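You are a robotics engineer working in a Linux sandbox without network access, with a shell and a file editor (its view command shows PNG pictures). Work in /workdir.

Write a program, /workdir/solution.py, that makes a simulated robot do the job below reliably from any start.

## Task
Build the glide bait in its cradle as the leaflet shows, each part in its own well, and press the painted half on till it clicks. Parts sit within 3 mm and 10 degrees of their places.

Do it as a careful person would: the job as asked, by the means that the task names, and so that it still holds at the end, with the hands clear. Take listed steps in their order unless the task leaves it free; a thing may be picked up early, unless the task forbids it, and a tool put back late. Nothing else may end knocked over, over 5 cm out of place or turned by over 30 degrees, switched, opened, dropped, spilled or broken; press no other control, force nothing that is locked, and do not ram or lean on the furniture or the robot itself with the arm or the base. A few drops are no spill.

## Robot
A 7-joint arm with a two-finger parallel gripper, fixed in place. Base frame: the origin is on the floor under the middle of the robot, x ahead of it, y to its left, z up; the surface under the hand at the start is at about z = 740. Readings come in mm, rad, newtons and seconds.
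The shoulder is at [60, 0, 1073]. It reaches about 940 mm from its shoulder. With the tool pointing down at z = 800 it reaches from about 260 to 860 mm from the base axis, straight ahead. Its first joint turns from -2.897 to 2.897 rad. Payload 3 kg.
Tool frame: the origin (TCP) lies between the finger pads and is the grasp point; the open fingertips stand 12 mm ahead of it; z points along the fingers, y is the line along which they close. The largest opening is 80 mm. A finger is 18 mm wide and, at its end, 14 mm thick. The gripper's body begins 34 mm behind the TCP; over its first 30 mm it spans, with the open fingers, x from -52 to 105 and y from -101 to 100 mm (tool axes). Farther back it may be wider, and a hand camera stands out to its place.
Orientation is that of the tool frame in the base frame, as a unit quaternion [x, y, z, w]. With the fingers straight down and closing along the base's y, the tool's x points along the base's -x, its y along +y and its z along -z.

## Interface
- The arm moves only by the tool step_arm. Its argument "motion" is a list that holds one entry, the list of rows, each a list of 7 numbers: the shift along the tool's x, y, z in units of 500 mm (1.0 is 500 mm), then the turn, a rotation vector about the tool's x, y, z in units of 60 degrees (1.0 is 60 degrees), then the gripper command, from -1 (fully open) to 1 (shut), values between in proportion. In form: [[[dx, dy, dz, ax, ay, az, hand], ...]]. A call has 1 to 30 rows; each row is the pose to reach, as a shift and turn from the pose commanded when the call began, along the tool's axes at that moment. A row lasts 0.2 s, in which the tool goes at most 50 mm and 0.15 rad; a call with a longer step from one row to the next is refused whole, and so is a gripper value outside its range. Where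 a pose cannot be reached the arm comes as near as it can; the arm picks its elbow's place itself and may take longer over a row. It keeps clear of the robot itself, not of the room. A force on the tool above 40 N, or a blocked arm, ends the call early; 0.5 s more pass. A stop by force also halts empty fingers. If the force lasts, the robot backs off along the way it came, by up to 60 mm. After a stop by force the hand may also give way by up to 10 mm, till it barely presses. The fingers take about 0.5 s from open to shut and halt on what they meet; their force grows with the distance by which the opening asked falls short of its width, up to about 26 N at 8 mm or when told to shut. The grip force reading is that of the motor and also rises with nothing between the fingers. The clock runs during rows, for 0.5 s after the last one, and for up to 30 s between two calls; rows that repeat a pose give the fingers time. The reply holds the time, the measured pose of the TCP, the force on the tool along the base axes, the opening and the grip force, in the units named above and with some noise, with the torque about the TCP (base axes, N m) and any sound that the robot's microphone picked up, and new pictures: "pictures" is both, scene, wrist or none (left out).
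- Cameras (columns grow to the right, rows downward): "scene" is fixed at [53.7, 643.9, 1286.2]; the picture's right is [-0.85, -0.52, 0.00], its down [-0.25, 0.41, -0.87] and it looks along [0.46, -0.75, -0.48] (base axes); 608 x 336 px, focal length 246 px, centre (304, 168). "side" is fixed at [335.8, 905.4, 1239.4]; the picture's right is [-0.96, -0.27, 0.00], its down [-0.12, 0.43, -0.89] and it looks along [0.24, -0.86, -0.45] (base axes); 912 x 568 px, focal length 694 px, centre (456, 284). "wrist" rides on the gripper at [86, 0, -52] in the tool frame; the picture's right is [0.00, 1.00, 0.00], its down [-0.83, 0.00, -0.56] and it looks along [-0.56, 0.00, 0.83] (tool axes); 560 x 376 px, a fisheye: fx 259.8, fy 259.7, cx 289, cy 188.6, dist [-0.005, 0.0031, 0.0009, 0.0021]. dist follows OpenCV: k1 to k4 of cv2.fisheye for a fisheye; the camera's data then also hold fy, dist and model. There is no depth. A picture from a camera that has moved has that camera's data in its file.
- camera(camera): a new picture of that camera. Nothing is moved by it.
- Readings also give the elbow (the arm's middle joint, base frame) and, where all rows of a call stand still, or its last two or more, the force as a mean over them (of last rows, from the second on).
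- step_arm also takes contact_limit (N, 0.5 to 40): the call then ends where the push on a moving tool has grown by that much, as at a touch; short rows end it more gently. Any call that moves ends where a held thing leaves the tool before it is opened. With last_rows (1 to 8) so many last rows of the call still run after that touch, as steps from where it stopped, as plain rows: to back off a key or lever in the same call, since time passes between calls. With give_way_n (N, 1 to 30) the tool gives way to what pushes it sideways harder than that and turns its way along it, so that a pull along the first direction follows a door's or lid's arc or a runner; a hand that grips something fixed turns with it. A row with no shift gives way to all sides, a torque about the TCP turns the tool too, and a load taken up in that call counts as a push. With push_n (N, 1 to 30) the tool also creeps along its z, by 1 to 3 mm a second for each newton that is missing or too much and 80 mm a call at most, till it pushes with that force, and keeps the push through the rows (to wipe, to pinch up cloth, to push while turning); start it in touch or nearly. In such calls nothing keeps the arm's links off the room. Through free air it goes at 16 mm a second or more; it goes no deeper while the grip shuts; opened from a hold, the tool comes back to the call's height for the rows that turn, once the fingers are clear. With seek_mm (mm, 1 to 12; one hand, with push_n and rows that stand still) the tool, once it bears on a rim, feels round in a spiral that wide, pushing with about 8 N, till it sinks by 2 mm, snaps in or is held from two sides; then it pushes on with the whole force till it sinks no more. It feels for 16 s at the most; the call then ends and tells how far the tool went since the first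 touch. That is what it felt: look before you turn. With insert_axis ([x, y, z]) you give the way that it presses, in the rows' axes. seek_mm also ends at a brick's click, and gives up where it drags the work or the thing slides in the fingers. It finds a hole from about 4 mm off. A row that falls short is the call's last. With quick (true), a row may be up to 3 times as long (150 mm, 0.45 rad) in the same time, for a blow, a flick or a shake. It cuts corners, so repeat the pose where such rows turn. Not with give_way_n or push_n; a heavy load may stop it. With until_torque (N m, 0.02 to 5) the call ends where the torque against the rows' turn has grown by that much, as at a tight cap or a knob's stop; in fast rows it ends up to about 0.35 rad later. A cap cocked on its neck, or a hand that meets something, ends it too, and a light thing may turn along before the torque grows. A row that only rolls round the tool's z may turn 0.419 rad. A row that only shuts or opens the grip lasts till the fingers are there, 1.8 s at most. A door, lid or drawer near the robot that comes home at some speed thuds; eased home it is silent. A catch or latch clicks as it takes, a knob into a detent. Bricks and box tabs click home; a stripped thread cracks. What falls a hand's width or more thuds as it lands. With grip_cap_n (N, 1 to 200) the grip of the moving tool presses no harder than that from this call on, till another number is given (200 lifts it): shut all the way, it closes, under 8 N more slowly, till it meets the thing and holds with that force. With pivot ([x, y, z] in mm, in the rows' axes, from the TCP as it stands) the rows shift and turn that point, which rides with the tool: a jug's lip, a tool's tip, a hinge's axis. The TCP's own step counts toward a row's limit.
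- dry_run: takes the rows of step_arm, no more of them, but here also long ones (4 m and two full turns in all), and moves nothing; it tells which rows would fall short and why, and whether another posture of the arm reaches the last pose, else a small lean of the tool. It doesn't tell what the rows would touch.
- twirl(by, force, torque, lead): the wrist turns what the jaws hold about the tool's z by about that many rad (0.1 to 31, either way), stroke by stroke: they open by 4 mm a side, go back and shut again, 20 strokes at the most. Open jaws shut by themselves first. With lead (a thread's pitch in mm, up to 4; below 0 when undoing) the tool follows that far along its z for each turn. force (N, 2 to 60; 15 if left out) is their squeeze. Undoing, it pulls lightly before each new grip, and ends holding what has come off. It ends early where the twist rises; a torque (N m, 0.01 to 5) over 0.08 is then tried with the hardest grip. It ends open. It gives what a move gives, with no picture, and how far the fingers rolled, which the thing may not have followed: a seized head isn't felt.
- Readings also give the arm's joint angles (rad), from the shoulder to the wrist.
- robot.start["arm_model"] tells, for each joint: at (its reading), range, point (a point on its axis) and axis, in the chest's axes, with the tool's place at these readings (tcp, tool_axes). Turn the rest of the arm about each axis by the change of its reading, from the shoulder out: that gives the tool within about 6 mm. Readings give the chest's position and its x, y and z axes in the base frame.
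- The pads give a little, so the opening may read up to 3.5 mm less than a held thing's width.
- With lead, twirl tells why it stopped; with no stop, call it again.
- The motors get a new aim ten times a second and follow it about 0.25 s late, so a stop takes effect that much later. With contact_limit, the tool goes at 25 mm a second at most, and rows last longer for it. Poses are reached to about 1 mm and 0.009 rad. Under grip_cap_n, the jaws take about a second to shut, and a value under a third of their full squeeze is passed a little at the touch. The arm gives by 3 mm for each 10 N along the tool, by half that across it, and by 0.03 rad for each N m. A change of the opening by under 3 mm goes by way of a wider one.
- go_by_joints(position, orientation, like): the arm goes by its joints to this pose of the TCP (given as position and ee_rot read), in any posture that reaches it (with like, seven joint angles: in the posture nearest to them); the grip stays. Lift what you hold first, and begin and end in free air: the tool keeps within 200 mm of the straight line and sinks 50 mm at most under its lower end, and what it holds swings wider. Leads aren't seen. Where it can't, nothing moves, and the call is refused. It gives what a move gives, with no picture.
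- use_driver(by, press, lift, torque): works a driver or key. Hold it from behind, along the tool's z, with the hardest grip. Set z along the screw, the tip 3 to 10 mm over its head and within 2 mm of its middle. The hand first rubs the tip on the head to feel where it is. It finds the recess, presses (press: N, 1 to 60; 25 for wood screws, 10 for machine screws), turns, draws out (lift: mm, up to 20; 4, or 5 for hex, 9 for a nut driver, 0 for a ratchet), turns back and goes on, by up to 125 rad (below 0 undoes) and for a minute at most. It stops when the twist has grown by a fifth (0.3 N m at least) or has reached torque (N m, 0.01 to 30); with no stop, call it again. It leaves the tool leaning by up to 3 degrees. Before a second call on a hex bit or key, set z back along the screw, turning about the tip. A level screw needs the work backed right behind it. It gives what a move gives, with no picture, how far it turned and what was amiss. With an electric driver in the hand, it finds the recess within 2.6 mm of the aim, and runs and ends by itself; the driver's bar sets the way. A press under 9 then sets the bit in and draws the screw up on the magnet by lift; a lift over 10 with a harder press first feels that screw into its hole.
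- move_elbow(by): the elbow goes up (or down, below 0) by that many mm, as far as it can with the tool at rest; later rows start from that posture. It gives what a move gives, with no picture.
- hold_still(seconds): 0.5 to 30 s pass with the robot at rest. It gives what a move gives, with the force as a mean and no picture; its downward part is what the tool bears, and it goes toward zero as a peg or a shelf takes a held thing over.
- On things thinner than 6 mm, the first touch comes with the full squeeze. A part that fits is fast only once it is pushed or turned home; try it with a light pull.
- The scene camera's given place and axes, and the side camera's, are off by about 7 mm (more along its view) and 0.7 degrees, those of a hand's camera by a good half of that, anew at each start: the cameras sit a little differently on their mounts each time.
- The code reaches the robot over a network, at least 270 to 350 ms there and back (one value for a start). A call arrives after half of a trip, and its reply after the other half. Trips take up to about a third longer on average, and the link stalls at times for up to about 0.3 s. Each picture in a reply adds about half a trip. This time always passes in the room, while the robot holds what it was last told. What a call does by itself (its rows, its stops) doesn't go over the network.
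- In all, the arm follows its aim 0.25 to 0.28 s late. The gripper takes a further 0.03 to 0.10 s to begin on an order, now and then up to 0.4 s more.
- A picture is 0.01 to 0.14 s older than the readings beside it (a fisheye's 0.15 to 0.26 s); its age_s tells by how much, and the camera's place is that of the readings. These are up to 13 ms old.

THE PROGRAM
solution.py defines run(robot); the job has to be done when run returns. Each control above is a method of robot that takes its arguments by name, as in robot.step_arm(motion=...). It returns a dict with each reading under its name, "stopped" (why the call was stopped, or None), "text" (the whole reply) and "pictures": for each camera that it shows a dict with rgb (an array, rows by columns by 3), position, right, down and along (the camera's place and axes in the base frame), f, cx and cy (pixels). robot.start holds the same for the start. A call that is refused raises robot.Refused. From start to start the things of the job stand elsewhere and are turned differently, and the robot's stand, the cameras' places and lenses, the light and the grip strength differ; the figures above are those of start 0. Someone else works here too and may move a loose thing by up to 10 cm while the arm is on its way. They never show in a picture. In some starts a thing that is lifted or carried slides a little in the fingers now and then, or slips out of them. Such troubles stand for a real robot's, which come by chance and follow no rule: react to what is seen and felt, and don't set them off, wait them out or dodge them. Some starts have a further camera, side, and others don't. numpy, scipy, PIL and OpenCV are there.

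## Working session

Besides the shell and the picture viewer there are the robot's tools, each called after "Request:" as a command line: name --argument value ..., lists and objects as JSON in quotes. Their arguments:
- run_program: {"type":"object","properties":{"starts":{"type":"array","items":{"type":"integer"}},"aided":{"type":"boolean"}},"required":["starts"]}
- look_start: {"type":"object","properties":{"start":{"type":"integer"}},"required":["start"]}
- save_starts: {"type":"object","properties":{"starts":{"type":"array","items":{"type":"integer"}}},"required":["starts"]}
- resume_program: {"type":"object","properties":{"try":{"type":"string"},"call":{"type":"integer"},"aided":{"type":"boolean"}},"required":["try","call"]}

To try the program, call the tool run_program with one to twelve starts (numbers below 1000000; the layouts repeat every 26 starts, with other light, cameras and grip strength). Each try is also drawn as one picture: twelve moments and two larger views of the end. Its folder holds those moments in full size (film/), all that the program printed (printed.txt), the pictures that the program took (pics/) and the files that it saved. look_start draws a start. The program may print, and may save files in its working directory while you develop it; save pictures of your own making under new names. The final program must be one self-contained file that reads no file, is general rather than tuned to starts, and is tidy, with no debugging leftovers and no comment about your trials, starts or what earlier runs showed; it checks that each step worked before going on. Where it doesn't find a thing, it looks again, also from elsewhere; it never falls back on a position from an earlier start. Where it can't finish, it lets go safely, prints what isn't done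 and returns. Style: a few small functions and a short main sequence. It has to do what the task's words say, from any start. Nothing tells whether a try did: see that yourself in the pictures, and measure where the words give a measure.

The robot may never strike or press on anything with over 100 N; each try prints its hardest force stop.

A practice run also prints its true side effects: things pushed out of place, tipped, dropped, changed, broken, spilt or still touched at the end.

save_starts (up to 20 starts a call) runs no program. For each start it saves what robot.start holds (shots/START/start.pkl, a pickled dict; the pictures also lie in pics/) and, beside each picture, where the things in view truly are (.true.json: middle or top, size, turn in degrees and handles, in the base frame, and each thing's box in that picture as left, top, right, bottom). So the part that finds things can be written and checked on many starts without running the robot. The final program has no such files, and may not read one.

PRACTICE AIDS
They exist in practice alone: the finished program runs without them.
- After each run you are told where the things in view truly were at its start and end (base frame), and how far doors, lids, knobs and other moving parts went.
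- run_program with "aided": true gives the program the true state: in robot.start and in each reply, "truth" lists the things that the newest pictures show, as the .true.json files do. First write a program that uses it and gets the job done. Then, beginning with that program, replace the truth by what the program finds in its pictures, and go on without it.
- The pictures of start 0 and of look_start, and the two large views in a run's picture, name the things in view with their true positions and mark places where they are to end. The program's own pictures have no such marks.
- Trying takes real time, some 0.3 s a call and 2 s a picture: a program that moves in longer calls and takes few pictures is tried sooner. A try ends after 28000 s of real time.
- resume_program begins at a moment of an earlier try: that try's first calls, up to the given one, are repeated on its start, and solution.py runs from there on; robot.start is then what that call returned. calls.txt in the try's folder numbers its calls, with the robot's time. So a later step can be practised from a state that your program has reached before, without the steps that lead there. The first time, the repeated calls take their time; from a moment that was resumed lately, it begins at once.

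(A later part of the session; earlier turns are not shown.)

```bash
cd /workdir && cat src/50_bench.py src/60_plan.py
```

```text
# ------------------------------------------------------------------------------------------------- the bench
HAND = np.vstack([box_points(low, high, 14 if high[2] > -100 else 28) for low, high in HAND_BOXES])
HAND = HAND[(HAND[:, 2] > -62) | (abs(HAND[:, 0]) > 53) | (abs(HAND[:, 1]) > 54) | (abs(HAND[:, 0]) == 34)]
FINGER = np.vstack([box_points((-FINGER_HALF, 0, -4), (FINGER_HALF, FINGER_THICK, TIP), 6),
                    box_points((-FINGER_HALF, 2, -30), (FINGER_HALF, 24, -17), 9)])


def finger_points(opening):
    one = FINGER + (0, opening / 2, 0)
    return np.vstack([one, one * (1, -1, 1)])


def cells(points):
    """The rows and columns of bench points in the maps."""
    return tuple(np.clip(np.round(points[..., k] - axis[0]), 0, len(axis) - 1).astype(int)
                 for k, axis in ((1, MAP_Y), (0, MAP_X)))


def grown(image, by):
    return cv2.dilate(image.astype(np.uint8) if image.dtype == bool else image,
                      cv2.getStructuringElement(cv2.MORPH_ELLIPSE, (2 * by + 1,) * 2))


def stamp(heights, points, top=None):
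    """Raises a height map under the convex outline of the points."""
    hull = cv2.convexHull(np.int32(cells(points)[::-1]).T)
    x, y, w, h = cv2.boundingRect(hull)
    mask, box = cv2.fillConvexPoly(np.zeros((h, w), np.uint8), np.int32(hull - (x, y)), 1), heights[y:y + h, x:x + w]
    np.maximum(box, points[:, 2].max() if top is None else top, out=box, where=mask > 0)


def fixtures(sheet=pose((0, SHEET_FOOT, 0))):
    """The height map of what stands on the bench anyway, with the middle of the leaflet's foot at the given pose."""
    heights = np.full((len(MAP_Y), len(MAP_X)), TABLE_Z, np.float32)
    for box in [BOARD, CRADLE, WALL, *BLOCKS]:
        stamp(heights, rectangle(*box[:4]), box[4])
    for box in BINS:
        stamp(heights, rounded(*box[:4], 20), box[4])
    for post in POSTS:
        stamp(heights, circle(4, 8, post), 0)
    x, y, _ = np.moveaxis(plane_points(inv(sheet), MAP_X, MAP_Y, 0), -1, 0)
    return np.maximum(heights, TABLE_Z + y * SHEET_SLOPE * (abs(x) < SHEET_HALF + 1), dtype=np.float32)


def sheet_pose(brightness):
    """Where the leaflet's foot and its sides part the light paper from the dark table in a map."""
    x, y, turn = grid(np.arange(-24, 25, 2), SHEET_FOOT + np.arange(-10, 24), np.arange(-5, 5.1, 0.5)).T
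    poses, rise = pose(np.c_[x, y, 0 * x], rot(z=turn)), 0
    for inward, sign in ((2, 1), (-2, -1)):
        rim = np.vstack([grid(np.arange(-200, 201, 16), [inward]),
                         grid((SHEET_HALF - inward) * np.array([1, -1]), np.arange(3, 12))])
        rise += sign * brightness[cells(apply(poses, at_height(rim, 0)))].sum(1)
    return poses[rise.argmax()] @ pose((0, (BOARD_Z - TABLE_Z) / 2, 0))


class Thing:
    """Something loose.  Till it has been located, only the kinds it may be, its rough outline, how much it stands
    out (weight) and how far off it may lie (doubt) are known."""

    def __init__(self, kinds, outline, weight=1., doubt=6):
        self.kinds, self.outline, self.weight, self.doubt, self.T = kinds, outline, weight, doubt, None

    @property
    def middle(self):
        return (self.outline.min(0) + self.outline.max(0)) / 2

    def put(self, kind, T):
        self.kinds, self.T, self.outline, self.doubt = [kind], T, apply(T, SHAPES[kind].points), 6
        if kind == "painted half":
            self.outline = apply(T, at_height(OUTLINE, HALF_THICK))
        return self

    def covers(self, point):
        return norm(self.outline[:, :2] - point[:2], axis=1).min() < 9

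    def solids(self):
        """Convex pieces that cover it: a part's peg is taller than its wire or plate."""
        if self.T is None or self.kinds[0] in RADII or self.kinds[0] in COLOURS:
            return [self.outline]
        peg = (abs(SHAPES[self.kinds[0]].points[:, :2]) < (6.1, 3.1)).all(1)
        return [self.outline[peg], self.outline[~peg]]


class Bench:
    """What is known of the bench: its frame, the halves, the loose parts and the seated ones by their wells.
    `face` is the bait's frame, which has some play in the cradle; `give` is how far the hand may nudge the leaflet
    and the bins back."""

    def __init__(self, frame):
        self.frame, self.face, self.ground, self.grey, self.give = frame, frame, fixtures(), None, 0
        self.halves, self.loose, self.seated = {}, [], {}

    def local(self, points):
        return apply(inv(self.frame), points)

    def well(self, well):
        return self.face @ pose((*well[1:], SEAT_Z))

    def put_half(self, name, T):
        self.halves[name] = Thing([], None).put(name, T)

    def follow(self, views):
        """Follows the bait's play in the cradle.  Tells whether the pictures show it there."""
        shape = face_shape([well for well in LEAFLET if well not in self.seated])
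        T = fit(shape, self.face, views, (5, *NEAR), (1, 1, 0.02, 0.005, 0.005, 0.4))
        note("face", (inv(self.frame) @ T)[:3, 3], heading(inv(self.frame) @ T), match(shape, T, views))  #dev
        if match(shape, T, views)[0] < 0.45:
            return False
        self.face = T
        self.put_half("lower half", T)
        for well, thing in self.seated.items():
            thing.put(well[0], self.well(well))
        return True

    def heights(self, without=None):
        behind = (MAP_Y > BOARD[3] + 1)[:, None]
        heights = np.where(behind, np.minimum(self.ground, np.roll(self.ground, self.give, 0)), self.ground)
        for thing in [*self.halves.values(), *self.loose, *self.seated.values()]:
            for solid in thing.solids() if thing is not without and thing.weight > 0.2 else []:
                stamp(heights, self.local(solid))
        return heights

    def grounds(self, thing):
        """The heights of the level grounds near a thing, in the base frame."""
        around = at_height(grid(*[np.arange(-thing.doubt - 8, thing.doubt + 9)] * 2), 0)
        near = self.heights(thing)[cells(self.local(thing.middle + around))]
        levels = [z for z in (TABLE_Z, BOARD_Z, CRADLE_Z, 0) if (abs(near - z) < 0.5).sum() > 40]
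        return self.frame[2, 3] + np.array(levels or [np.median(near)])

    def gaps(self, tools, opening, without=None, load=np.zeros((0, 3))):
        """For each tool pose, the least height over what is under them: of the fingers with their load, and of
        the hand less a margin."""
        tools = (inv(self.frame) @ tools).astype(np.float32)
        for points, heights in ((np.vstack([finger_points(opening), load]), grown(self.heights(without), 1)),
                                (HAND, grown(self.heights(), 7) + 2)):
            moved = (apply(batch, points) for batch in np.array_split(tools, len(tools) // 500 + 1))
            yield np.concatenate([(P[..., 2] - heights[cells(P)]).min(1) for P in moved])

    def room(self, *pose_and_opening, **carried):
        return np.minimum(*self.gaps(*pose_and_opening, **carried))

    def take_stock(self, views):
        """Lists the loose things in the pictures: fins by their colour, the others by standing out."""
        odd, colour, free, self.grey = mosaic(views, self.frame)
        tint = cv2.GaussianBlur(colour[..., ::2] - colour[..., 1:2], (0, 0), 1)
        hue = np.where(free & (norm(tint, axis=2) > 0.6), np.degrees(np.arctan2(tint[..., 1], tint[..., 0])), 180)
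        self.ground, self.loose = fixtures(sheet_pose(colour.mean(2))), []
        for cloth in patches(abs(hue + 5) < 20, 2500):
            stamp(self.ground, cloth, CLOTH_TOP)
        taken = self.heights() > CRADLE_Z - 1
        free &= ~taken
        doubtful = (grown(taken & (MAP_Y < BOARD[3])[:, None], 14) | grown(self.ground > BOARD_Z + 1, 4)) > 0
        for kind, (low, high) in HUES.items():
            found = patches(free & (hue > low) & (hue < high), 200)
            sizes = [np.minimum(norm(tint[cells(p)], axis=1), 2) @ np.where(doubtful[cells(p)], 0.3, 1) for p in found]
            if found and all(well[0] != kind for well in self.seated):
                fin = Thing([kind], self.rough_outline(found[np.argmax(sizes)]))
                self.loose.append(fin)
        free &= self.heights() == self.ground
        doubtful |= grown(self.heights() > self.ground, 16) > 0
        odd, tint = cv2.GaussianBlur(odd * free, (0, 0), 4), cv2.GaussianBlur(tint, (0, 0), 1.7)
        for j, i in np.argwhere((odd == grown(odd, 10)) & (odd > 0.14) & free):
            off = {kind: norm(tint[j, i] - TINTS[kind]) for kind in TINTS}
            kinds = [kind for kind in TINTS if off[kind] < min(off.values()) + 0.25]
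            outline = self.rough_outline(circle(8, 8, (MAP_X[i], MAP_Y[j])))
            self.loose.append(Thing(kinds, outline, odd[j, i] * (0.25 if doubtful[j, i] else 1)))

    def mislay(self, kind, point):
        """Lists a part as lying somewhere round a point."""
        self.loose.append(Thing([kind], self.rough_outline(circle(20, 8, self.local(point)[:2])), 3, doubt=24))
        return self.loose[-1]

    def rough_outline(self, xy):
        ground = min(np.median(self.ground[cells(xy)]), CRADLE_Z)
        return apply(self.frame, np.vstack([at_height(xy, ground), at_height(xy, ground + 19)]))


def patches(mask, least):
    """The bench points of each patch of a map with so many cells at least, the largest first."""
    _, labels, stats, _ = cv2.connectedComponentsWithStats(cv2.morphologyEx(np.uint8(mask), cv2.MORPH_OPEN, np.ones((3, 3))))
    large = [k + 1 for k in np.argsort(-stats[1:, 4]) if stats[k + 1, 4] >= least]
    return [np.argwhere(labels == k)[:, ::-1] + (MAP_X[0], MAP_Y[0]) for k in large]


# ------------------------------------------------------------------------------------------------- planning
def route(bench, start, end, opening, **carried):
    """The lowest clear way between two tool poses, as the poses to go through."""
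    ways = [[end]]
    for lift, back in grid([0, 15, 35, 70, 120, 180], [0, 50, 120]):
        top = max(start[2, 3], end[2, 3]) + lift
        ways.append([pose(at_height(T[:2, 3] - back * unit(T[:2, 3] - SHOULDER[:2]), top), T[:3, :3])
                     for T in (start, end)] + [end])
    steps = [path([start, *way], 9, 5) for way in ways]
    gaps = np.split(bench.room(np.concatenate([[start, end], *steps]), opening, **carried),
                    np.cumsum([2] + [len(s) for s in steps[:-1]]))
    enough = min(gaps[0].min() - 0.5, 8)
    faults = [max(enough - gap.min(), 0) + 0.5 * (~in_reach(s, -4)).sum() for gap, s in zip(gaps[1:], steps)]
    return ways[np.argmin(faults)]


def awkwardness(tools):
    """A cost for tool poses that lean, twist the wrist or lie at the edge of the arm's reach."""
    q = to_turns(tools)
    roll = q[:, 5] - azimuth(q[:, :3]) - WRIST_MIDDLE
    return np.square(norm(q[:, 3:5], axis=1) / 30) + np.square(roll / 150) ** 2 + 0.7 * ~in_reach(tools, 14)


def next_look(bench, thing, earlier, tool, opening):
    """A tool pose for a close, open view of the thing from another side than in the earlier ones, or None."""
    size = norm(thing.outline[:, :2] - thing.middle[:2], axis=1).max()
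    yaw, pitch, farther, right, up = grid(np.arange(0, 360, 15), [-20, 0, 15], [0, 25, 60, 110], [-28, 0, 28],
                                          [-5, 19]).T
    yaw = yaw + to_turns(tool)[5]
    tools = aimed(thing.middle, rot(z=yaw) @ rot(y=pitch) @ DOWN, 90 + 0.8 * size + farther, right, up)
    rays = apply(tools, [CAMERA_AT])[:, 0] - thing.middle
    cost = farther / 25 + awkwardness(tools) + np.maximum(angle(rays, UP) - 30, 0) / 8 + 0.5 * (right == 0)
    cost += abs(to_turns(tools)[:, 5] - to_turns(tool)[5]) / 70
    if earlier:
        cost += np.maximum(50 - np.min([angle(rays, view.eye - thing.middle) for view in earlier], 0), 0) / 6
    sights = bench.local(thing.middle + unit(rays)[:, None] * np.arange(18, 110, 4)[:, None])
    cost += 6 * (sights[..., 2] < grown(bench.ground, 9)[cells(sights)]).any(1)
    cost += 12 * (sights[..., 2] < bench.ground[cells(sights)]).any(1)
    cost[~in_reach(tools, 6) | (bench.room(tools, opening) < 8)] = np.inf
    return tools[cost.argmin()] if np.isfinite(cost.min()) else None


def grips_on(kind, side, width, face, pitches):
    """The grips on two faces of a peg, whose half sizes are given; `side` turns y across them."""
    pitch, deep, aside = grid(pitches, np.arange(-5, 8), np.arange(-10, 11, 2)).T
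    tools = pose(R=side @ rot(y=pitch) @ DOWN) @ pose(np.c_[aside, 0 * deep, deep - TIP])
    touching = grid(np.linspace(-face[0], face[0], 6), [0], np.linspace(-face[1], face[1], 16)) @ side.T
    x, _, z = np.moveaxis(apply(inv(tools), touching), -1, 0)
    cover = np.clip(np.minimum(FINGER_HALF - abs(x), TIP - z) / 2 + 0.5, 0, 1).mean(1) * face[1] / 7.5
    x, y, z = np.moveaxis(apply(inv(tools), SHAPES[kind].points), -1, 0)
    in_the_way = (abs(y) > width / 2 + 0.3) & (abs(x) < FINGER_HALF + 1.1) & (z < TIP + 1.1) | (z < -28)
    ok = (cover > 0.12) & ~in_the_way.any(1)
    cost = 14 * np.maximum(0.38 - cover, 0) + np.square(aside / 7) + np.maximum(deep - 3, 0) / 10
    return tools[ok], np.full(ok.sum(), width), cost[ok]


@cache
def grips(kind):
    """The ways to hold a part: tool poses in its frame, the widths between the fingers, and costs."""
    if kind in RADII:
        r = RADII[kind]
        sets = [(rot(), 2 * r, (1, 7.5), np.arange(-90, 90, 5)), (rot(x=90), 18, (0.7 * r, 0.7 * r), [0])]
    else:
        sets = [(rot(z=turn), *((12, (2.5, 7.5)) if turn % 180 else (6, (5, 7.5))), np.arange(-180, 180, 6))
                for turn in (0, 90, 180, 270)]
        sets += [(rot(x=turn) @ rot(y=90), 18, (2, 5), np.arange(0, 360, 15)) for turn in (-90, 90)]
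    return [np.concatenate(column) for column in zip(*[grips_on(kind, *one) for one in sets])]


def righted(kind, T):
    """The part's pose and those into which the closing fingers would tip a leaning peg, each with the angle and
    with the width that the fingers have to close on for it."""
    up, found = T[2, :3], [(T, 0, 0)]
    for k, width, axis in ((0, 12, (0, 1, 0)), (1, 6, (-1, 0, 0))) if kind not in RADII else ():
        lean = np.degrees(np.arctan(up[k] / (up[2] + 1e-9)))
        if 6 < abs(lean) < 52 and abs(up[1 - k]) < 0.6:
            foot = pose(np.eye(3)[k] * (1 - width / 2) * np.sign(up[k]) - 9 * UP * np.sign(up[2]))
            found += [(T @ foot @ pose(R=rot(*np.multiply(axis, share * lean))) @ inv(foot), abs(share * lean), width)
                      for share in (0.35, 0.7, 1)]
    return found


class Plan(NamedTuple):
    """How to take a part: the tool's pose for it, the grip in the part's frame, and where the part is to go."""
    pick: np.ndarray
    grip: np.ndarray
    width: float
    opening: float
    place: np.ndarray
    into_well: bool
    cost: float


def cheapest(bench, tools, costs, opening, without):
    """For each grip (a column of tool poses), the best of those that are in reach and clear: its row and cost."""
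    costs = np.where(-tools[..., 2, 2] > 0.55, costs, np.inf)
    open_ = np.isfinite(costs)
    costs[open_] += np.where(in_reach(tools[open_]), awkwardness(tools[open_]), np.inf)
    openings = np.broadcast_to(opening, costs.shape)
    for width in np.unique(openings):
        chosen = np.isfinite(costs) & (openings == width)
        if chosen.any():
            fingers, hand = bench.gaps(tools[chosen], width, without)
            costs[chosen] += np.where(np.minimum(fingers, hand) > 0.6, 0.5 / np.maximum(fingers, 0.6)
                                      + 2 / (np.maximum(hand, 0) + 1), np.inf)
    return costs.argmin(0), costs.min(0)


def plan_move(bench, thing, places, place_costs, into_well):
    """The best way to take the thing to one of the places (poses of the part), or None."""
    kind = thing.kinds[0]
    holds, widths, costs = grips(kind)
    short = np.maximum(1 - apply(holds, [(-FINGER_HALF, 0, TIP), (FINGER_HALF, 0, TIP)])[..., 2].min(1), 0)
    if into_well:
        costs = np.where((short < 4) & (holds[:, 2, 2] < -0.8), costs + short / 2.5, np.inf)
    usable = np.flatnonzero(np.isfinite(costs))
    variants = [(T @ S, *rest) for T, *rest in righted(kind, thing.T) for S in equals(kind)]
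    starts, tips, needed = map(np.array, zip(*variants))
    tipping = np.where((needed[:, None] == widths[usable]) | (tips[:, None] == 0), tips[:, None] / 14, np.inf)
    gaps = 8 + 2 * np.round(tips / 5)[:, None]
    picks = starts[:, None] @ holds[usable]
    rows, pick_costs = cheapest(bench, picks, tipping + costs[usable], widths[usable] + gaps, thing)
    order = np.argsort(pick_costs)[:np.isfinite(pick_costs).sum()]
    turns = np.unique(np.round(holds[usable[order], :3, :3], 3) + 0, axis=0, return_inverse=True)[1]
    best = [k for turn in np.unique(turns) for k in order[turns == turn][:40 if into_well else 12]]
    if not best:
        return None
    chosen = usable[best]
    ends = places[:, None] @ pose(short[chosen, None] * UP * into_well)
    spots, total = cheapest(bench, ends @ holds[chosen], place_costs[:, None] + pick_costs[best], widths[chosen], thing)
    k = total.argmin()
    if np.isinf(total[k]):
        return None
    row, g = rows[best[k]], chosen[k]
    return Plan(picks[row, best[k]], holds[g], widths[g], widths[g] + gaps[row, 0], ends[spots[k], k], into_well, total[k])


def plan_insertion(bench, thing, well):
    places = bench.well(well) @ np.array([S for S in equals(well[0]) if S[2, 2] > 0])
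    return plan_move(bench, thing, places, np.zeros(len(places)), True)


def free_spot(bench, thing):
    """A point of the table in front of the cradle with nothing near it."""
    heights = bench.heights(thing)
    spots = [xy for xy in grid([0, 90, -90, 180, -180, 270, -270], [-160, -210])
             if heights[cells(xy + grid(*[np.arange(-80, 81, 2)] * 2))].max() < BOARD_Z - 1]
    if not spots:
        raise Trouble("there is no room on the table")
    spot = min(spots, key=lambda xy: norm(xy - bench.local(thing.middle)[:2] / 3))
    return apply(bench.frame, at_height(spot, TABLE_Z))


def standing(kind, R, spot):
    """The poses of a part, turned by R, that just touches the table at the spot."""
    return pose(spot - (R[..., 2, :] @ SHAPES[kind].points.T).min(-1)[..., None] * UP, R)


def plan_parking(bench, thing):
    """A way to stand the thing up on a free spot of the table, or else to lay it there."""
    kind, spot = thing.kinds[0], free_spot(bench, thing)
    tilts = np.array([(0, 0), (6, 0), (-6, 0), (0, 6), (0, -6), (0, 12), (0, -12)])
    upright = rot(*tilts.T), np.square(norm(tilts, axis=1) / 6)
    as_it_lies = (thing.T @ equals(kind))[:, :3, :3], np.zeros(len(equals(kind)))
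    for stances, costs in upright, as_it_lies:
        yaw, k = grid(np.arange(0, 360, 30), np.arange(len(costs))).T
        R = rot(z=yaw) @ stances[k]
        astray = angle(R[:, :, 0], bench.face[:3, 0]) / 90 * (kind not in RADII)
        plan = plan_move(bench, thing, standing(kind, R, spot), costs[k] + astray, False)
        if plan:
            return plan


def plan_fetching(bench, thing):
    """A way to bring a part out of a far or tight place, holding it by whatever comes between the fingers."""
    kind, plans = thing.kinds[0], []
    yaw, pitch, roll, aside, high = grid(np.arange(0, 360, 10), [-32, -20, 0, 20, 32, 42, 50], [-12, 0, 12],
                                         [-14, -7, 0, 7, 14], [1.5, 5, 10]).T
    R = rot(z=yaw) @ rot(y=pitch) @ rot(x=roll) @ DOWN
    tools = pose(thing.T[:3, 3], R) @ pose(np.c_[aside, 0 * aside, 0 * aside - TIP])
    lowest = apply(tools, finger_points(24))[..., 2].min(1)
    tools = tools @ pose(((thing.outline[:, 2].min() + high - lowest) / R[:, 2, 2])[:, None] * UP)
    for tool in tools[in_reach(tools)]:
        x, y, z = apply(inv(tool), thing.outline).T
        between, firm = (abs(x) < FINGER_HALF + 1.5) & (z < TIP + 1.5), (abs(x) < FINGER_HALF - 1) & (z < TIP - 2)
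        if firm.sum() > 10 and np.ptp(y[between]) < 50 and z.min() > -28:
            tool = tool @ pose((0, (y[between].min() + y[between].max()) / 2, 0))
            plans.append((tool, 40 / firm.sum() + np.ptp(y[between]) / 10, 4 * np.ceil(np.ptp(y[between]) / 4) + 6))
    if plans:
        tools, costs, openings = map(np.array, zip(*plans))
        costs = cheapest(bench, tools[None], costs[None], openings[None], thing)[1]
        if np.isfinite(costs.min()):
            pick, spot = tools[costs.argmin()], free_spot(bench, thing)
            place = standing(kind, rot(z=azimuth(spot) - azimuth(pick[:3, 3])) @ thing.T[:3, :3], spot)
            return Plan(pick, inv(thing.T) @ pick, None, openings[costs.argmin()], place, False, costs.min())


def plan_step(bench, thing, well):
    """What to do with a part next: take it to its well, or first to the table where it can be held better."""
    for bench.give in (0, 8, 16, 24):
        plan = plan_insertion(bench, thing, well)
        if not plan or plan.cost > 7 and thing.weight < 2:
            plan = plan_parking(bench, thing) or plan_fetching(bench, thing) or plan
        if plan:
            break
    note("give", bench.give) if bench.give else 0  #dev
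    bench.give = 0
    return plan
```

```bash
cd /workdir && cat src/70_look.py src/80_handle.py src/90_halves.py
```

```text
# ------------------------------------------------------------------------------------------------- looking
def way(arm, bench, end, **carried):
    return route(bench, arm.aim, end, arm.reply["opening"], **carried)


def overview(arm, bench, name):
    """The rough pose of the cradle or of a half, from high above."""
    tag("overview")  #dev
    for turn in (22, -8, 52):
        tool = pose(SHOULDER * (1, 1, 0) + rot(z=turn) @ (516, 0, 1020), rot(z=turn) @ DOWN)
        view = arm.picture(*way(arm, bench, tool) if bench else [tool])
        T, likely = spot(name, view, TABLE_TOP + (33 if name == "lower half" else 23))
        note("spot", name, T[:3, 3], heading(T), likely)  #dev
        if likely > 0.5:
            return T
    raise Trouble(f"the {name} is not to be seen")


def look_over(arm, bench, T, count):
    """Pictures of a large thing from poses that differ as much as can be."""
    along, yaw, pitch, right = grid([-75, 0, 75], np.linspace(-1, 1, 9) * (30 + 10 * count), [-12, 0, 28], [-20, 20]).T
    R = rot(z=azimuth(T[:3, 3]) + WRIST_MIDDLE + yaw) @ rot(y=pitch) @ DOWN
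    tools = aimed(apply(T, along[:, None] * (1, 0, 0)), R, 165, right, 12)
    tools = tools[in_reach(tools, 10) & (bench.room(tools, 80) > 15)]
    if not len(tools):
        raise Trouble("there is no room for a look")
    q, chosen = to_turns(tools) / (100, 100, 100, 25, 25, 80), [awkwardness(tools).argmin()]
    while len(chosen) < count:
        chosen.append(norm(q[:, None] - q[chosen], axis=2).min(1).argmax())
    return [arm.picture(*way(arm, bench, tools[k])) for k in sorted(chosen, key=lambda k: q[k, 5])]


def locate_large(arm, bench, name, T=None, calibrate=False):
    """The exact pose of the cradle or of a half, which is expected at T, if that is given.  The painted half's
    outline tells little about its tilt, so a level pose on one of the grounds is preferred for it."""
    shape, mount = SHAPES[name], arm.mount.copy()
    for _ in range(3):
        T = overview(arm, bench, name) if T is None else T
        tag("cal" if calibrate else name)  #dev
        views, found = look_over(arm, bench, T, 8 if calibrate else 3), []
        starts = [(T, (30, 30, 10, 2, 2, 10), 0)]
        starts += [(pose(at_height(T[:2, 3], bench.frame[2, 3] + z), rot(z=heading(T))), LEVEL, 0.1)
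                   for z in (TABLE_Z, BOARD_Z, RAIL_Z, LID_Z, 9 + SEAT_Z) if shape.painted]
        for (start, spread, credit), flip in product(starts, (0, 180)):
            arm.mount[:] = mount
            T = fit(shape, start @ pose(R=rot(z=flip)), views, FAR, spread, calibrate=calibrate)
            found.append((match(shape, T, views)[0] + credit, T, arm.mount.copy()))
        share, T, arm.mount[:] = max(found, key=lambda item: item[0])
        note("located", name, bench.local(T[:3, 3]), rotvec(inv(bench.frame) @ T), [f[0] for f in found])  #dev
        if share > 0.72:
            return T
        T, arm.mount[:] = None, mount
    raise Trouble(f"the {name} could not be located")


def get_bearings(arm):
    """Finds the bench and the lower half, and calibrates the camera on the way."""
    frame = raised(overview(arm, None, "cradle"), -CRADLE_Z)
    bench = Bench(frame if apply(inv(frame), SHOULDER)[1] < 0 else frame @ pose(R=rot(z=180)))
    bench.put_half("lower half", locate_large(arm, bench, "lower half", calibrate=True))
    note("mount", arm.mount[:3, 3] - CAMERA_AT @ CAMERA_AXES, rotvec(arm.mount))  #dev
    bench.frame = bench.face = levelled(locate_large(arm, bench, "cradle", bench.frame))
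    return bench


def survey(arm, bench, shift=0):
    """Goes over the whole bench and lists the loose parts."""
    views = []
    tag("survey")  #dev
    for k, x in enumerate((-390, -220, 50, 230, 410)):
        for y in (-190, -70, 50, 170)[::(-1) ** (k + 1)]:
            tool = bench.frame @ pose((x + shift, y + 86 - shift, TABLE_Z + 147), rot(z=90) @ DOWN)
            while not in_reach(tool, 8) and norm(tool[:2, 3]) > 500:
                tool[:2, 3] -= 10 * unit(tool[:2, 3] - SHOULDER[:2])
            views.append(arm.picture(*way(arm, bench, tool)))
    bench.take_stock(views)
    note("stock", [(t.kinds[0][:3], *bench.local(t.middle)[:2].round().astype(int).tolist(), round(float(t.weight), 2)) for t in bench.loose if t.weight > 0.17])  #dev


def locate(arm, bench, thing):
    """Finds out what the thing is and how it lies.  Returns the pictures of it, or None if nothing is there."""
    views = []
    others = [other.T[:3, 3] for other in (*bench.loose, *bench.seated.values())
              if other.T is not None and other is not thing]
    tag("locate")  #dev
    while len(views) < 4 and (tool := next_look(bench, thing, views, arm.aim, arm.reply["opening"])) is not None:
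        views.append(arm.picture(*way(arm, bench, tool)))
        if len(views) < 2:
            continue
        kind, T = identify(thing, views, bench.grounds(thing), others, leaning=len(views) > 2)
        share, tint = match(SHAPES[kind], T, views)[0], tint_at(T[:3, 3], views, bench.grey)
        if RADII.get(kind) == 6:
            kind = min(("weight", "rattle"), key=lambda kind: norm(tint - TINTS[kind]))
        note("see", thing.kinds, thing.weight, kind, bench.local(T[:3, 3]), "up", T[2, :3], share, tint, T=T, kind=kind)  #dev
        if share > (0.6 if len(views) == 2 else 0.52) and norm(tint - TINTS.get(kind, tint)) < 0.65:
            thing.put(kind, rested(kind, T)).weight = max(thing.weight, 0.3)
            bench.loose = [other for other in bench.loose if other.T is not None or not thing.covers(other.middle)]
            return views
        if share < (0.33 if thing.weight > 0.2 else 0.5):
            break
    bench.loose.remove(thing)


def find(arm, bench, kind):
    """A loose part of the kind, located, and the pictures of it.  Fainter marks are looked at only after new
    surveys."""
    for least, shift in ((0.2, 25), (0.08, -20), (0, None)):
        for thing in sorted(bench.loose, key=lambda thing: -thing.weight):
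            if kind in thing.kinds and thing.weight > least and thing in bench.loose:
                views = locate(arm, bench, thing)
                if views and thing.kinds == [kind]:
                    return thing, views
        if shift is not None:
            survey(arm, bench, shift)
    raise Trouble(f"no {kind} is to be found")


def seat_height(bench, well, views):
    """How far the middle of the part in a well stands above its place; infinite if it is not seen there."""
    shape, place = SHAPES[well[0]], bench.well(well)
    middle = (shape.points.max(0) + shape.points.min(0)) / 2
    tipped = pose(middle) @ pose(R=rot(*7 * unit(np.cross(UP, middle)))) @ pose(-middle)
    starts = [raised(place, z) for z in (0, 3, 6, 9)] + [place @ tipped] * (well[0] in PLATES)
    found = [fit(shape, T, views, NEAR[1:], (0.3, 0.3, 3, 2, 2, 2), between=True) for T in starts]
    T = max(found, key=lambda T: match(shape, T, views, True)[0])
    note("seat", well[0], apply(inv(place) @ T, middle) - middle, rotvec(inv(place) @ T), match(shape, T, views, True), T=T, kind=well[0])  #dev
    return apply(inv(place) @ T, middle)[2] - middle[2] if match(shape, T, views, True)[0] > 0.45 else np.inf


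def look_at(arm, bench, thing, count):
    """Close pictures of a thing from different sides."""
    views = []
    tag("look at")  #dev
    for _ in range(count):
        tool = next_look(bench, thing, views, arm.aim, arm.reply["opening"])
        views += [] if tool is None else [arm.picture(*way(arm, bench, tool))]
    return views


def in_hand(kind, held, view):
    """The held thing's pose in the tool's frame: as before, unless the picture shows that it has slid."""
    shape, T = SHAPES[kind], view.tool @ held
    starts = [view.tool @ pose((x, 0, z)) @ held for x, z in grid([0, -3, 3, -6, 6, -9, 9], [0, -3, 3])]
    found = [fit(shape, start, [view], NEAR, (2, 0.2, 1, 0.5, 5, 0.5), held[:3, :3].T, between=True) for start in starts]
    best = max(found, key=lambda T: merit(kind, T, [view], True))
    slide = norm(apply(best, shape.points) - apply(T, shape.points), axis=1).max()
    note("in hand", (inv(view.tool) @ best - held)[:3, 3], held[:3, :3] @ rotvec(inv(T) @ best), slide, match(shape, T, [view], True)[0], match(shape, best, [view], True)[0], view.opening, T=best, T0=T, kind=kind)  #dev
    gain = match(shape, best, [view], True)[0] - match(shape, T, [view], True)[0]
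    return inv(view.tool) @ best if slide > 2.5 and gain > 0.2 else held


# ------------------------------------------------------------------------------------------------- handling
def drawn_back(tool, by=25):
    return tool @ pose((0, 0, -by))


def close_on(arm, tool, width):
    """Brings the open fingers to the pose, shuts them and checks that they hold something of that width."""
    arm.move(tool, step=4, contact_limit=6)
    note("approach", bool(arm.reply["stopped"]), apply(inv(arm.tool), tool[:3, 3]), arm.reply["ft_force"])  #dev
    if norm((arm.tool - tool)[:3, 3]) > 3:
        raise Trouble("the fingers met something on their way")
    arm.fingers(0)
    note("closed", arm.reply["opening"], width, arm.reply["ft_force"])  #dev
    if not arm.holds(width):
        raise Trouble("the fingers did not close on it as planned")


def take(arm, bench, thing, plan, views):
    """Picks a part up.  Returns its pose in the tool's frame."""
    shape = SHAPES[thing.kinds[0]]
    arm.fingers(plan.opening)
    tag("hover")  #dev
    view = arm.picture(*way(arm, bench, drawn_back(plan.pick)))
    T = fit(shape, thing.T, views + [view], NEAR[2:], (2, 2, 2, 3, 3, 3), between=True)
    note("hover", T[:3, 3] - thing.T[:3, 3], match(shape, T, [view], True), T=T, kind=thing.kinds[0])  #dev
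    if match(shape, T, [view], True)[0] < 0.25:
        raise Trouble("it is not where it was")
    tool = pose((T - thing.T)[:3, 3]) @ plan.pick
    close_on(arm, tool, plan.width)
    held = pose(apply(inv(arm.tool), tool[:3, 3]) * (1, 0, 1)) @ inv(plan.grip)
    arm.go(drawn_back(raised(arm.aim, 14), 8), step=10)
    return held


def carry(arm, bench, thing, place, held):
    """Brings the held thing to a pose.  Returns how it sits in the fingers there, and a picture."""
    load = apply(held, SHAPES[thing.kinds[0]].points[::3])
    tag("carry")  #dev
    view = arm.picture(*way(arm, bench, place @ inv(held), without=thing, load=load), step=30)
    if not arm.holds(None):
        raise Trouble("it slipped out of the fingers")
    return in_hand(thing.kinds[0], held, view), view


def lower(arm, tool, limit):
    """Lowers the tool to a pose, or till it meets that force.  Returns how far short it stays."""
    arm.move(raised(tool, -0.5), step=2.5, contact_limit=limit)
    note("lowered", (arm.tool - tool)[:3, 3], arm.reply["ft_force"], bool(arm.reply["stopped"]))  #dev
    return (arm.tool - tool)[2, 3]


def feel_in(arm, tool):
    """Feels round for the hole under the held thing.  Returns how far short of its pose the tool stays."""
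    arm.send([arm.aim] * 3, push_n=9, seek_mm=4, insert_axis=(-arm.aim[2, :3]).tolist())
    note("felt", (arm.tool - tool)[:3, 3], arm.reply["stopped"])  #dev
    return (arm.tool - tool)[2, 3]


def set_in(arm, bench, thing, seat, held):
    """Lowers the held thing into its seat, a pose in the bait's frame; where it meets a rim, it looks again and
    at last feels for the way.  Tells whether it is in, and how it sits in the fingers."""
    for attempt in range(4):
        held, view = carry(arm, bench, thing, raised(bench.face @ seat, 17), held)
        if thing in bench.loose:
            bench.follow([view])
        tool = bench.face @ seat @ inv(held)
        arm.go(raised(tool, 14))
        if lower(arm, tool, 6) < 3.3 or attempt > 1 and feel_in(arm, tool) < 3.3:
            return True, held
    arm.go(raised(arm.aim, 20), step=10)
    return False, held


def let_go(arm, by):
    """Opens the fingers by so much and draws them back.  Returns a picture from there."""
    arm.fingers(min(arm.reply["opening"] + by, 80))
    tag("let go")  #dev
    return arm.picture(drawn_back(arm.aim), step=10)


def put_down(arm, bench, thing, place, held):
    """Sets the held thing down on the bench."""
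    held, _ = carry(arm, bench, thing, raised(place, 12), held)
    lower(arm, raised(place @ inv(held), -4), 2.5)
    thing.put(thing.kinds[0], arm.tool @ held).weight = 2
    let_go(arm, 14)


def press(arm, bench, point, force, rows):
    """Presses with the shut fingertips on a point of the bait's frame.  Returns the height at which they end."""
    tools = bench.face @ pose(np.add(point, TIP * UP), rot(z=np.array([90, 270])) @ DOWN)
    tool = tools[awkwardness(tools).argmin()]
    arm.go(*way(arm, bench, raised(tool, 18)))
    arm.fingers(0)
    lower(arm, raised(tool, -2), 3)
    arm.send([arm.aim] * rows, push_n=force)
    height = apply(inv(bench.face), arm.tool[:3, 3])[2] - TIP
    note("pressed", point, height, arm.reply["ft_force"], arm.reply["text"].splitlines()[-2:], list(arm.reply)[-4:])  #dev
    arm.go(raised(arm.aim, 35), rest=2)
    return height


def back_off(arm):
    """Lets go of what may be left between the fingers and rises."""
    arm.fingers(min(max(arm.reply["opening"] + 6, arm.grip), 80))
    arm.move(drawn_back(raised(arm.aim, 30), 20), step=15, rest=2)


# ------------------------------------------------------------------------------------------------- the parts
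def sits(arm, bench, well, views):
    """Makes sure that a part sits in its well, and presses it down if it stands high.  If it does not sit, it is
    listed as loose again."""
    thing = bench.seated[well]
    for attempt in range(4):
        bench.follow(views)
        height = seat_height(bench, well, views)
        if height < 2:
            return True
        if attempt and height > 7.5 or attempt == 3:
            break
        if attempt:
            press(arm, bench, (*well[1:], 9 + SEAT_Z), 6, 5)
        views = look_at(arm, bench, thing, 2)
    del bench.seated[well]
    bench.mislay(well[0], thing.T[:3, 3])
    return False


def move_part(arm, bench, thing, views, well):
    """Takes a part to its well, or to the table if it cannot be held for that.  Tells whether it is in the well."""
    plan = plan_step(bench, thing, well)
    if not plan:
        thing.weight = 0.21
        raise Trouble("the fingers have no room")
    note("plan", well, "insert" if plan.into_well else "park", plan.cost, plan.width, plan.opening, "lean", angle(plan.pick[:3, 2], -UP), angle((plan.place @ plan.grip)[:3, 2], -UP), "grip", plan.grip[:3, 3])  #dev
    held, place = take(arm, bench, thing, plan, views), plan.place
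    if plan.into_well:
        done, held = set_in(arm, bench, thing, inv(bench.face) @ place, held)
        if done:
            view = let_go(arm, 5)
            bench.loose.remove(thing)
            bench.seated[well] = thing.put(well[0], bench.well(well))
            return sits(arm, bench, well, [view])
        place = standing(well[0], place[:3, :3], free_spot(bench, thing))
    put_down(arm, bench, thing, place, held)
    return False


def fill(arm, bench, well):
    """Gets a part into the well.  After a mishap it looks for the part under the hand, then everywhere."""
    for _ in range(8):
        thing, views = find(arm, bench, well[0])
        try:
            if move_part(arm, bench, thing, views, well):
                return
        except Trouble as trouble:
            print(f"{well[0]}: {trouble}")
            note("TROUBLE", well[0], trouble)  #dev
            if arm.grip == 0 and thing in bench.loose:
                bench.loose.remove(thing)
                thing = bench.mislay(well[0], arm.tool[:3, 3])
            back_off(arm)
            if thing in bench.loose and not locate(arm, bench, thing):
                survey(arm, bench)
    raise Trouble(f"a {well[0]} is not in its well")


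def fill_all(arm, bench):
    """Fills the wells in the leaflet's order and goes over them all once more."""
    for _ in range(3):
        for well in LEAFLET:
            if well not in bench.seated:
                checkpoint(arm, bench)  #dev
                fill(arm, bench, well)
        checkpoint(arm, bench)  #dev
        tag("check")  #dev
        views = look_over(arm, bench, bench.face, 4)
        if not bench.follow(views):
            raise Trouble("the lower half has left the cradle")
        if all([seat_height(bench, well, views) < 2 or sits(arm, bench, well, views) for well in LEAFLET]):
            return
    raise Trouble("not all parts sit in their wells")


# ------------------------------------------------------------------------------------------------- the halves
def half_grip(bench, name):
    """The tool's pose in the frame of a half: low on the lower half, the tips just under the painted half's rim."""
    choices = pose((*HALF_GRIP, 1 if name == "lower half" else TIP - 1.5), rot(z=np.array([0, 180])) @ DOWN)
    return choices[(awkwardness(bench.halves[name].T @ choices) + awkwardness(bench.face @ choices)).argmin()]


def move_half(arm, bench, name, height):
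    """Takes a half by its edges and lowers it to that height over the bait's place, or else puts it back.
    Tells whether it got there."""
    half, grip = bench.halves[name], half_grip(bench, name)
    top = max(bench.face[2, 3], half.T[2, 3]) + height + 26
    arm.fingers(74)
    tag("half hover")  #dev
    view = arm.picture(*way(arm, bench, drawn_back(half.T @ grip, 35)))
    note("half hover", match(SHAPES[name], half.T, [view]))  #dev
    if match(SHAPES[name], half.T, [view])[0] < 0.5:
        raise Trouble("it is not where it was")
    close_on(arm, half.T @ grip, 58)
    held = inv(arm.tool) @ half.T
    held[1, 3] -= apply(held, (*HALF_GRIP, 0))[1]
    over = [raised(T, top - T[2, 3]) for T in (half.T, bench.face)]
    arm.go(*over @ inv(held), step=20)
    done, held = set_in(arm, bench, half, pose(height * UP), held)
    if done:
        let_go(arm, 12)
    else:
        arm.go(*over[::-1] @ inv(held), step=20)
        put_down(arm, bench, half, half.T, held)
    return done


def seat_lower_half(arm, bench):
    for _ in range(5):
        try:
            done = move_half(arm, bench, "lower half", 0)
        except Trouble as trouble:
            print(f"lower half: {trouble}")
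            note("TROUBLE", "lower half", trouble)  #dev
            done = back_off(arm)
        T = locate_large(arm, bench, "lower half", bench.frame if done else None)
        bench.put_half("lower half", T)
        if norm(apply(inv(bench.frame) @ T, at_height(OUTLINE, 0)) - at_height(OUTLINE, 0), axis=1).max() < 4:
            bench.frame = bench.face = levelled(T)
            return
    raise Trouble("the lower half is not in the cradle")


def draw_forward(arm, bench):
    """Draws the painted half away from the leaflet with the fingertips if the hand has no room to grip it there.
    Tells whether it did."""
    half, pulls = bench.halves["painted half"], np.arange(0, 24, 2)
    shifts = pose(-pulls[:, None] * bench.frame[:3, 1])
    _, hand = bench.gaps(shifts @ half.T @ half_grip(bench, "painted half"), 74)
    note("pull", hand)  #dev
    if hand[2] > 0:
        return False
    shift = shifts[np.argmax(np.append(hand[:-1] > 0, True))]
    hook = drawn_back(half.T @ pose((HALF_GRIP[0], 41, 0), rot(z=-3) @ rot(x=12) @ rot(z=90) @ DOWN), TIP)
    arm.fingers(60)
    arm.go(*way(arm, bench, raised(hook, 25)), rest=2)
    if lower(arm, hook, 3) < 3:
        arm.move(shifts[2] @ shift @ arm.aim, step=4, contact_limit=8)
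    arm.go(raised(inv(shifts[1]) @ arm.aim, 30), step=10)
    half.put("painted half", shift @ half.T)
    return True


def press_home(arm, bench):
    """Presses the painted half down in the middle and near both ends.  Tells whether it has clicked and is down."""
    bench.put_half("painted half", raised(bench.face, 4))
    heights = [press(arm, bench, (x, y, HALF_THICK), 30, 15) for x, y in PRESS_POINTS]
    return max(heights) < HALF_THICK + LID_Z + 1.5


def close_bait(arm, bench):
    """Sets the painted half on the pegs and presses it home."""
    for _ in range(8):
        T = locate_large(arm, bench, "painted half", bench.halves["painted half"].T)
        bench.put_half("painted half", T)
        try:
            if draw_forward(arm, bench):
                continue
            if move_half(arm, bench, "painted half", 4.5):
                tag("lid")  #dev
                look_over(arm, bench, bench.face, 2)  #dev
                if press_home(arm, bench):
                    return
                return  #dev
            else:
                fill_all(arm, bench)
        except Trouble as trouble:
            print(f"painted half: {trouble}")
            note("TROUBLE", "painted half", trouble)  #dev
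            back_off(arm)
    raise Trouble("the painted half is not on")


def run(robot):
    arm = Arm(robot)
    try:
        bench = get_bearings(arm)
        seat_lower_half(arm, bench)
        bench.put_half("painted half", locate_large(arm, bench, "painted half"))
        survey(arm, bench)
        fill_all(arm, bench)
        close_bait(arm, bench)
        locate_large(arm, bench, "painted half", bench.face)  #dev
    except Trouble as trouble:
        print("Not done:", trouble)
    back_off(arm)
```

```bash
cd /workdir && cat dev/rec.py dev/ns.py dev/brief.py dev/build.sh dev/plantest.py; cat /tmp/few.py
```

```text
# ================================================================= development only
import pickle as _pk, traceback as _tb, time as _tm, copy as _cp
np.set_printoptions(suppress=True, linewidth=250, precision=1)
_NOTES, _STATES, _WALL = [], [], 4200
def _fmt(a):
    if isinstance(a, (float, np.floating)): return '%.2f' % a
    if isinstance(a, (tuple, list)): return '(' + ' '.join(map(_fmt, a)) + ')'
    if isinstance(a, np.ndarray) and a.size == 3 and abs(a).max() <= 1.001: return np.array2string(a, precision=2)
    return str(a)
def note(*a, **kw):
    line = '%d t%.0f ' % (len(_ROBOT.log) - 1, _ROBOT.log[-1][2].get('t', 0)) + ' '.join(map(_fmt, a))
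    _NOTES.append((len(_ROBOT.log) - 1, line, a[0], kw))
    open('notes.txt', 'a').write(line + '\n')
def tag(t): _ROBOT.tag = t
def checkpoint(arm, bench):
    f = lambda t: (t.kinds, t.outline, t.weight, t.T)
    _STATES.append(dict(call=len(_ROBOT.log) - 1, mount=arm.mount.copy(), aim=arm.aim, grip=arm.grip, frame=bench.frame, face=bench.face, ground=bench.ground, grey=bench.grey,
                        halves={k: f(t) for k, t in bench.halves.items()}, loose=[f(t) for t in bench.loose], seated={k: f(t) for k, t in bench.seated.items()}))
class _Rec:
    def __init__(s, robot):
        s._r, s.Refused, s.start, s.log, s.tag = robot, robot.Refused, robot.start, [], ''
        s.t0 = _tm.time()
        s._keep('start', {}, robot.start)
    def _keep(s, name, kw, rep):
        r = dict(rep); r['pictures'] = {}
        for c, p in (rep.get('pictures') or {}).items():
            if c == 'wrist':
                p = dict(p); p['rgb'] = cv2.imencode('.png', p['rgb'])[1]; r['pictures'][c] = p
        s.log.append((name, kw, r, s.tag))
    def __getattr__(s, name):
        def call(**kw):
            if _tm.time() - s.t0 > _WALL: raise RuntimeError('wall cap')
            rep = getattr(s._r, name)(**kw); s._keep(name, kw, rep); return rep
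        return call
_run = run
def run(robot):
    global _ROBOT
    r = _ROBOT = _Rec(robot); t = _tm.process_time(); w = _tm.time()
    try: _run(r)
    except Exception: print(_tb.format_exc()[-1500:])
    _pk.dump(r.log, open('log.pkl', 'wb')); _pk.dump((_NOTES, _STATES), open('notes.pkl', 'wb'))
    print('calls', len(r.log) - 1, 'pictures', sum(1 for l in r.log if l[2]['pictures']), 'cpu %.0f wall %.0f' % (_tm.process_time() - t, _tm.time() - w), 'sim', r.log[-1][2].get('t'))
"""loads the src pieces into one namespace for offline work"""
import glob,sys,pickle,os
sys.path.insert(0,'/workdir/dev')
for _f in sorted(glob.glob('/workdir/src/*.py')): exec(compile(open(_f).read(),_f,'exec'))
from sheet import sheet
np.set_printoptions(suppress=True,linewidth=170,precision=2)
def bright(im,k=None):
    k=k or 230/np.percentile(im,99);return np.clip(im*k,0,255).astype(np.uint8)
def new_mount(): return pose([0,42.0,-92.3])@np.eye(4)
def overlay(view,items,centre,half=None,n=240,**sight):
    c=view.project(np.array(centre,float)); half=half or 45
    k=n/(2*half); M=np.array([[k,0,n/2-k*c[0]],[0,k,n/2-k*c[1]]])
    im=bright(cv2.warpAffine(view.rgb,M,(n,n),flags=cv2.INTER_CUBIC))
    for shape,T,col in items:
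        uv=seen_edges(shape,T,view,**sight)[1]
        for q in uv*k+M[:,2]: cv2.circle(im,tuple((q*8).astype(int).tolist()),6,col,-1,cv2.LINE_AA,3)
    return im
def old_views(f,mount):
    V=[]
    for l in pickle.load(open(f,'rb')):
        pic=l['rep']['pictures']['wrist'];v=View(pic,pose(l['p'],l['R']),80,mount);v.tag=l['tag']
        v.given=pose(pic['position'],v.given[:3,:3]);V.append(v)
    return V
def load(run):
    L=pickle.load(open(glob.glob(f'/workdir/runs/{run}*/log.pkl')[0] if not run.endswith('.pkl') else run,'rb'))
    for l in L:
        for p in l[2]['pictures'].values(): p['rgb']=cv2.imdecode(p['rgb'],1)
    return L
def views_of(L,mount=None):
    mount=pose(CAMERA_AT@CAMERA_AXES) if mount is None else mount;V=[]
    for k,(name,kw,r,tag) in enumerate(L):
        if r['pictures']:
            v=View(r['pictures']['wrist'],pose(r['position'],Rot.from_quat(r['ee_rot']).as_matrix()),r['opening'],mount);v.tag=tag;v.k=k;V.append(v)
    return V
from truth import truth
def true_bench(s):
    t=[t for t in truth(s) if t['name'].startswith('lower')][0]
    return pose([*t['centre'][:2],773],rot(z=t['yaw']))@pose([0,-103,6.4])
def calibrated(run,s):
    f=f'/workdir/dev/cache/{run}_mount.pkl';V=views_of(load(run))
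    if os.path.exists(f): V[0].mount[:],T=pickle.load(open(f,'rb'));return V,T
    L=[v for v in V if v.tag=='cal'];face=face_shape(LEAFLET)
    T=fit(face,true_bench(s)@pose([0,103,-6.4]),L,(10,7,5,3,2,1.4,1,1),calibrate=True)
    print(s,T[:3,3],rotvec(T),V[0].mount[:3,3]-CAMERA_AT@CAMERA_AXES,rotvec(V[0].mount),np.round(match(face,T,L),2))
    for v in L: del v.tensor
    pickle.dump((V[0].mount,T),open(f,'wb'));return V,T
def note(*a,**k): pass
def tag(*a): pass
def notes(run): return pickle.load(open(glob.glob(f'/workdir/runs/{run}*/notes.pkl')[0],'rb'))
def bench_of(st):
    def f(x):
        t=Thing(x[0],x[1],x[2]);t.T=x[3];return t
    b=Bench(st['frame']);b.face=st.get('face',b.frame);b.ground=st['ground'];b.grey=st['grey'];b.halves={k:f(x) for k,x in st['halves'].items()};b.loose=[f(x) for x in st['loose']];b.seated={k:f(x) for k,x in st['seated'].items()}
    return b
import sys,re,glob
for run in sys.argv[1:]:
    f=glob.glob(f'/workdir/runs/{run}*/notes.txt')[0];print('==',f)
    out=''
    for l in open(f):
        l=re.sub(r'\s+',' ',l.strip()).replace('[ ','[').replace(' ]',']');w=l.split(' ',3);k=w[2]
        if k in('spot','face','carried','mount'): continue
        if k in ('hover','approach','closed','lowered','seat'):
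            nums=re.findall(r'-?\d+\.?\d*',w[3])
            if k=='hover': out+=f' hov {nums[3]}'
            if k=='approach': out+=' app'+('!' if 'True' in l else '')+' '+','.join(nums[:3])
            if k=='closed': out+=f' w{nums[0]}'
            if k=='lowered': out+=f' low {nums[2]}'
            if k=='seat': out+=f' seat {nums[2]} {nums[6]}'
        else: out+='\n'+l[:170]
    print(out)
#!/bin/bash
# build.sh [extra dev files]: concatenates the pieces into solution.py
cd /workdir; cat src/*.py "$@" > solution.py; python3 -m py_compile solution.py && wc -l solution.py
exec(open('/workdir/dev/ns.py').read())
import time
np.set_printoptions(precision=0)
NAMES={'grey':'weight','brass':'rattle','blue':'dowel','short':'hanger','long':'tie','green':'green fin','yellow':'yellow fin','red':'red fin','orange':'tail fin'}
def true_things(s):
    out=[]
    for t in truth(s):
        k=NAMES.get(t['name'].split()[0])
        if not k: continue
        tilt=t['tilt'];up=unit(np.array(RESTS[k][0],float));ax=unit(np.cross(up,UP))
        if k=='hanger' and tilt>80: ax=np.array([0,1.,0]) if t['centre'][2] in(746,755) else np.array([-1.,0,0])
        if k=='tie' and tilt>80: ax=np.array([1.,0,0])
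        R=rot(z=t['yaw'])@rot(*(ax*tilt));P=SHAPES[k].points@R.T
        T=pose(np.array(t['centre'])-(P.max(0)+P.min(0))/2,R)
        low=apply(T,SHAPES[k].points)[:,2].min();g=740 if low<745 else 749
        if abs(low-g)<3:T=raised(T,g-low)
        out.append((Thing([],None).put(k,T),tilt))
    return out
G=[]
def note(*a,**k): G.append(a[1])
if __name__=='__main__':
  for s in map(int,sys.argv[1:]):
    B=true_bench(s) if s!=1 else true_bench(4);b=Bench(B);b.halves={'lower half':Thing([],None).put('lower half',B),'painted half':Thing([],None).put('painted half',B@pose([0,195,-22.4]))}
    b.ground=fixtures(pose((0,260,0)));stamp(b.ground,rectangle(-570,-455,130,235),CLOTH_TOP);stamp(b.ground,np.array([(472,150),(480,200),(520,238),(590,200),(590,130),(520,128.)]),CLOTH_TOP)
    th=true_things(s);b.loose=[t for t,_ in th];line=[];t0=time.time()
    for w in LEAFLET:
        c=[(t,tl) for t,tl in th if t.kinds[0]==w[0] and t in b.loose]
        if c:
            t,tl=c[0];xy=b.local(t.middle)[:2];out='';G.clear()
            if next_look(b,t,[],pose([500,0,900],DOWN),30) is None: out+=' NOLOOK'
            for n in range(4):
                p=plan_step(b,t,w)
                if p is None: out+=' FAIL';break
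                if n or not p.into_well or p.cost>5 or G: out+=f" | {'ins' if p.into_well else 'park'} {G or ''} c{p.cost:.1f} w{p.width} lean {angle(p.pick[:3,2],-UP):.0f}/{angle((p.place@p.grip)[:3,2],-UP):.0f} res{angle(p.place[:3,2],UP):.0f}"
                G.clear()
                if p.into_well: break
                up=p.place[2,:3];up=(unit(np.array(RESTS[w[0]][0],float)) if w[0] not in RADII else UP) if up[2]>.9 else up;R=swing(p.place[:3,:3]@up,UP)@p.place[:3,:3]
                t.put(w[0],standing(w[0],R,at_height(p.place[:2,3],740))).weight=2
            if out: line.append(f'   {w[0]} t{tl} {xy}{out}\n')
            b.loose.remove(t)
        b.seated[w]=Thing([],None).put(w[0],b.well(w))
    print(s,'%.0fs'%(time.time()-t0),'\n'+''.join(line),end='')


def fill_all(arm, bench):
    for well in LEAFLET[7], LEAFLET[8], LEAFLET[15]:
        if well not in bench.seated:
            checkpoint(arm, bench)
            fill(arm, bench, well)
    tag("check")
    views = look_over(arm, bench, bench.face, 4)
    bench.follow(views)
    [seat_height(bench, well, views) for well in LEAFLET]
    checkpoint(arm, bench)
```

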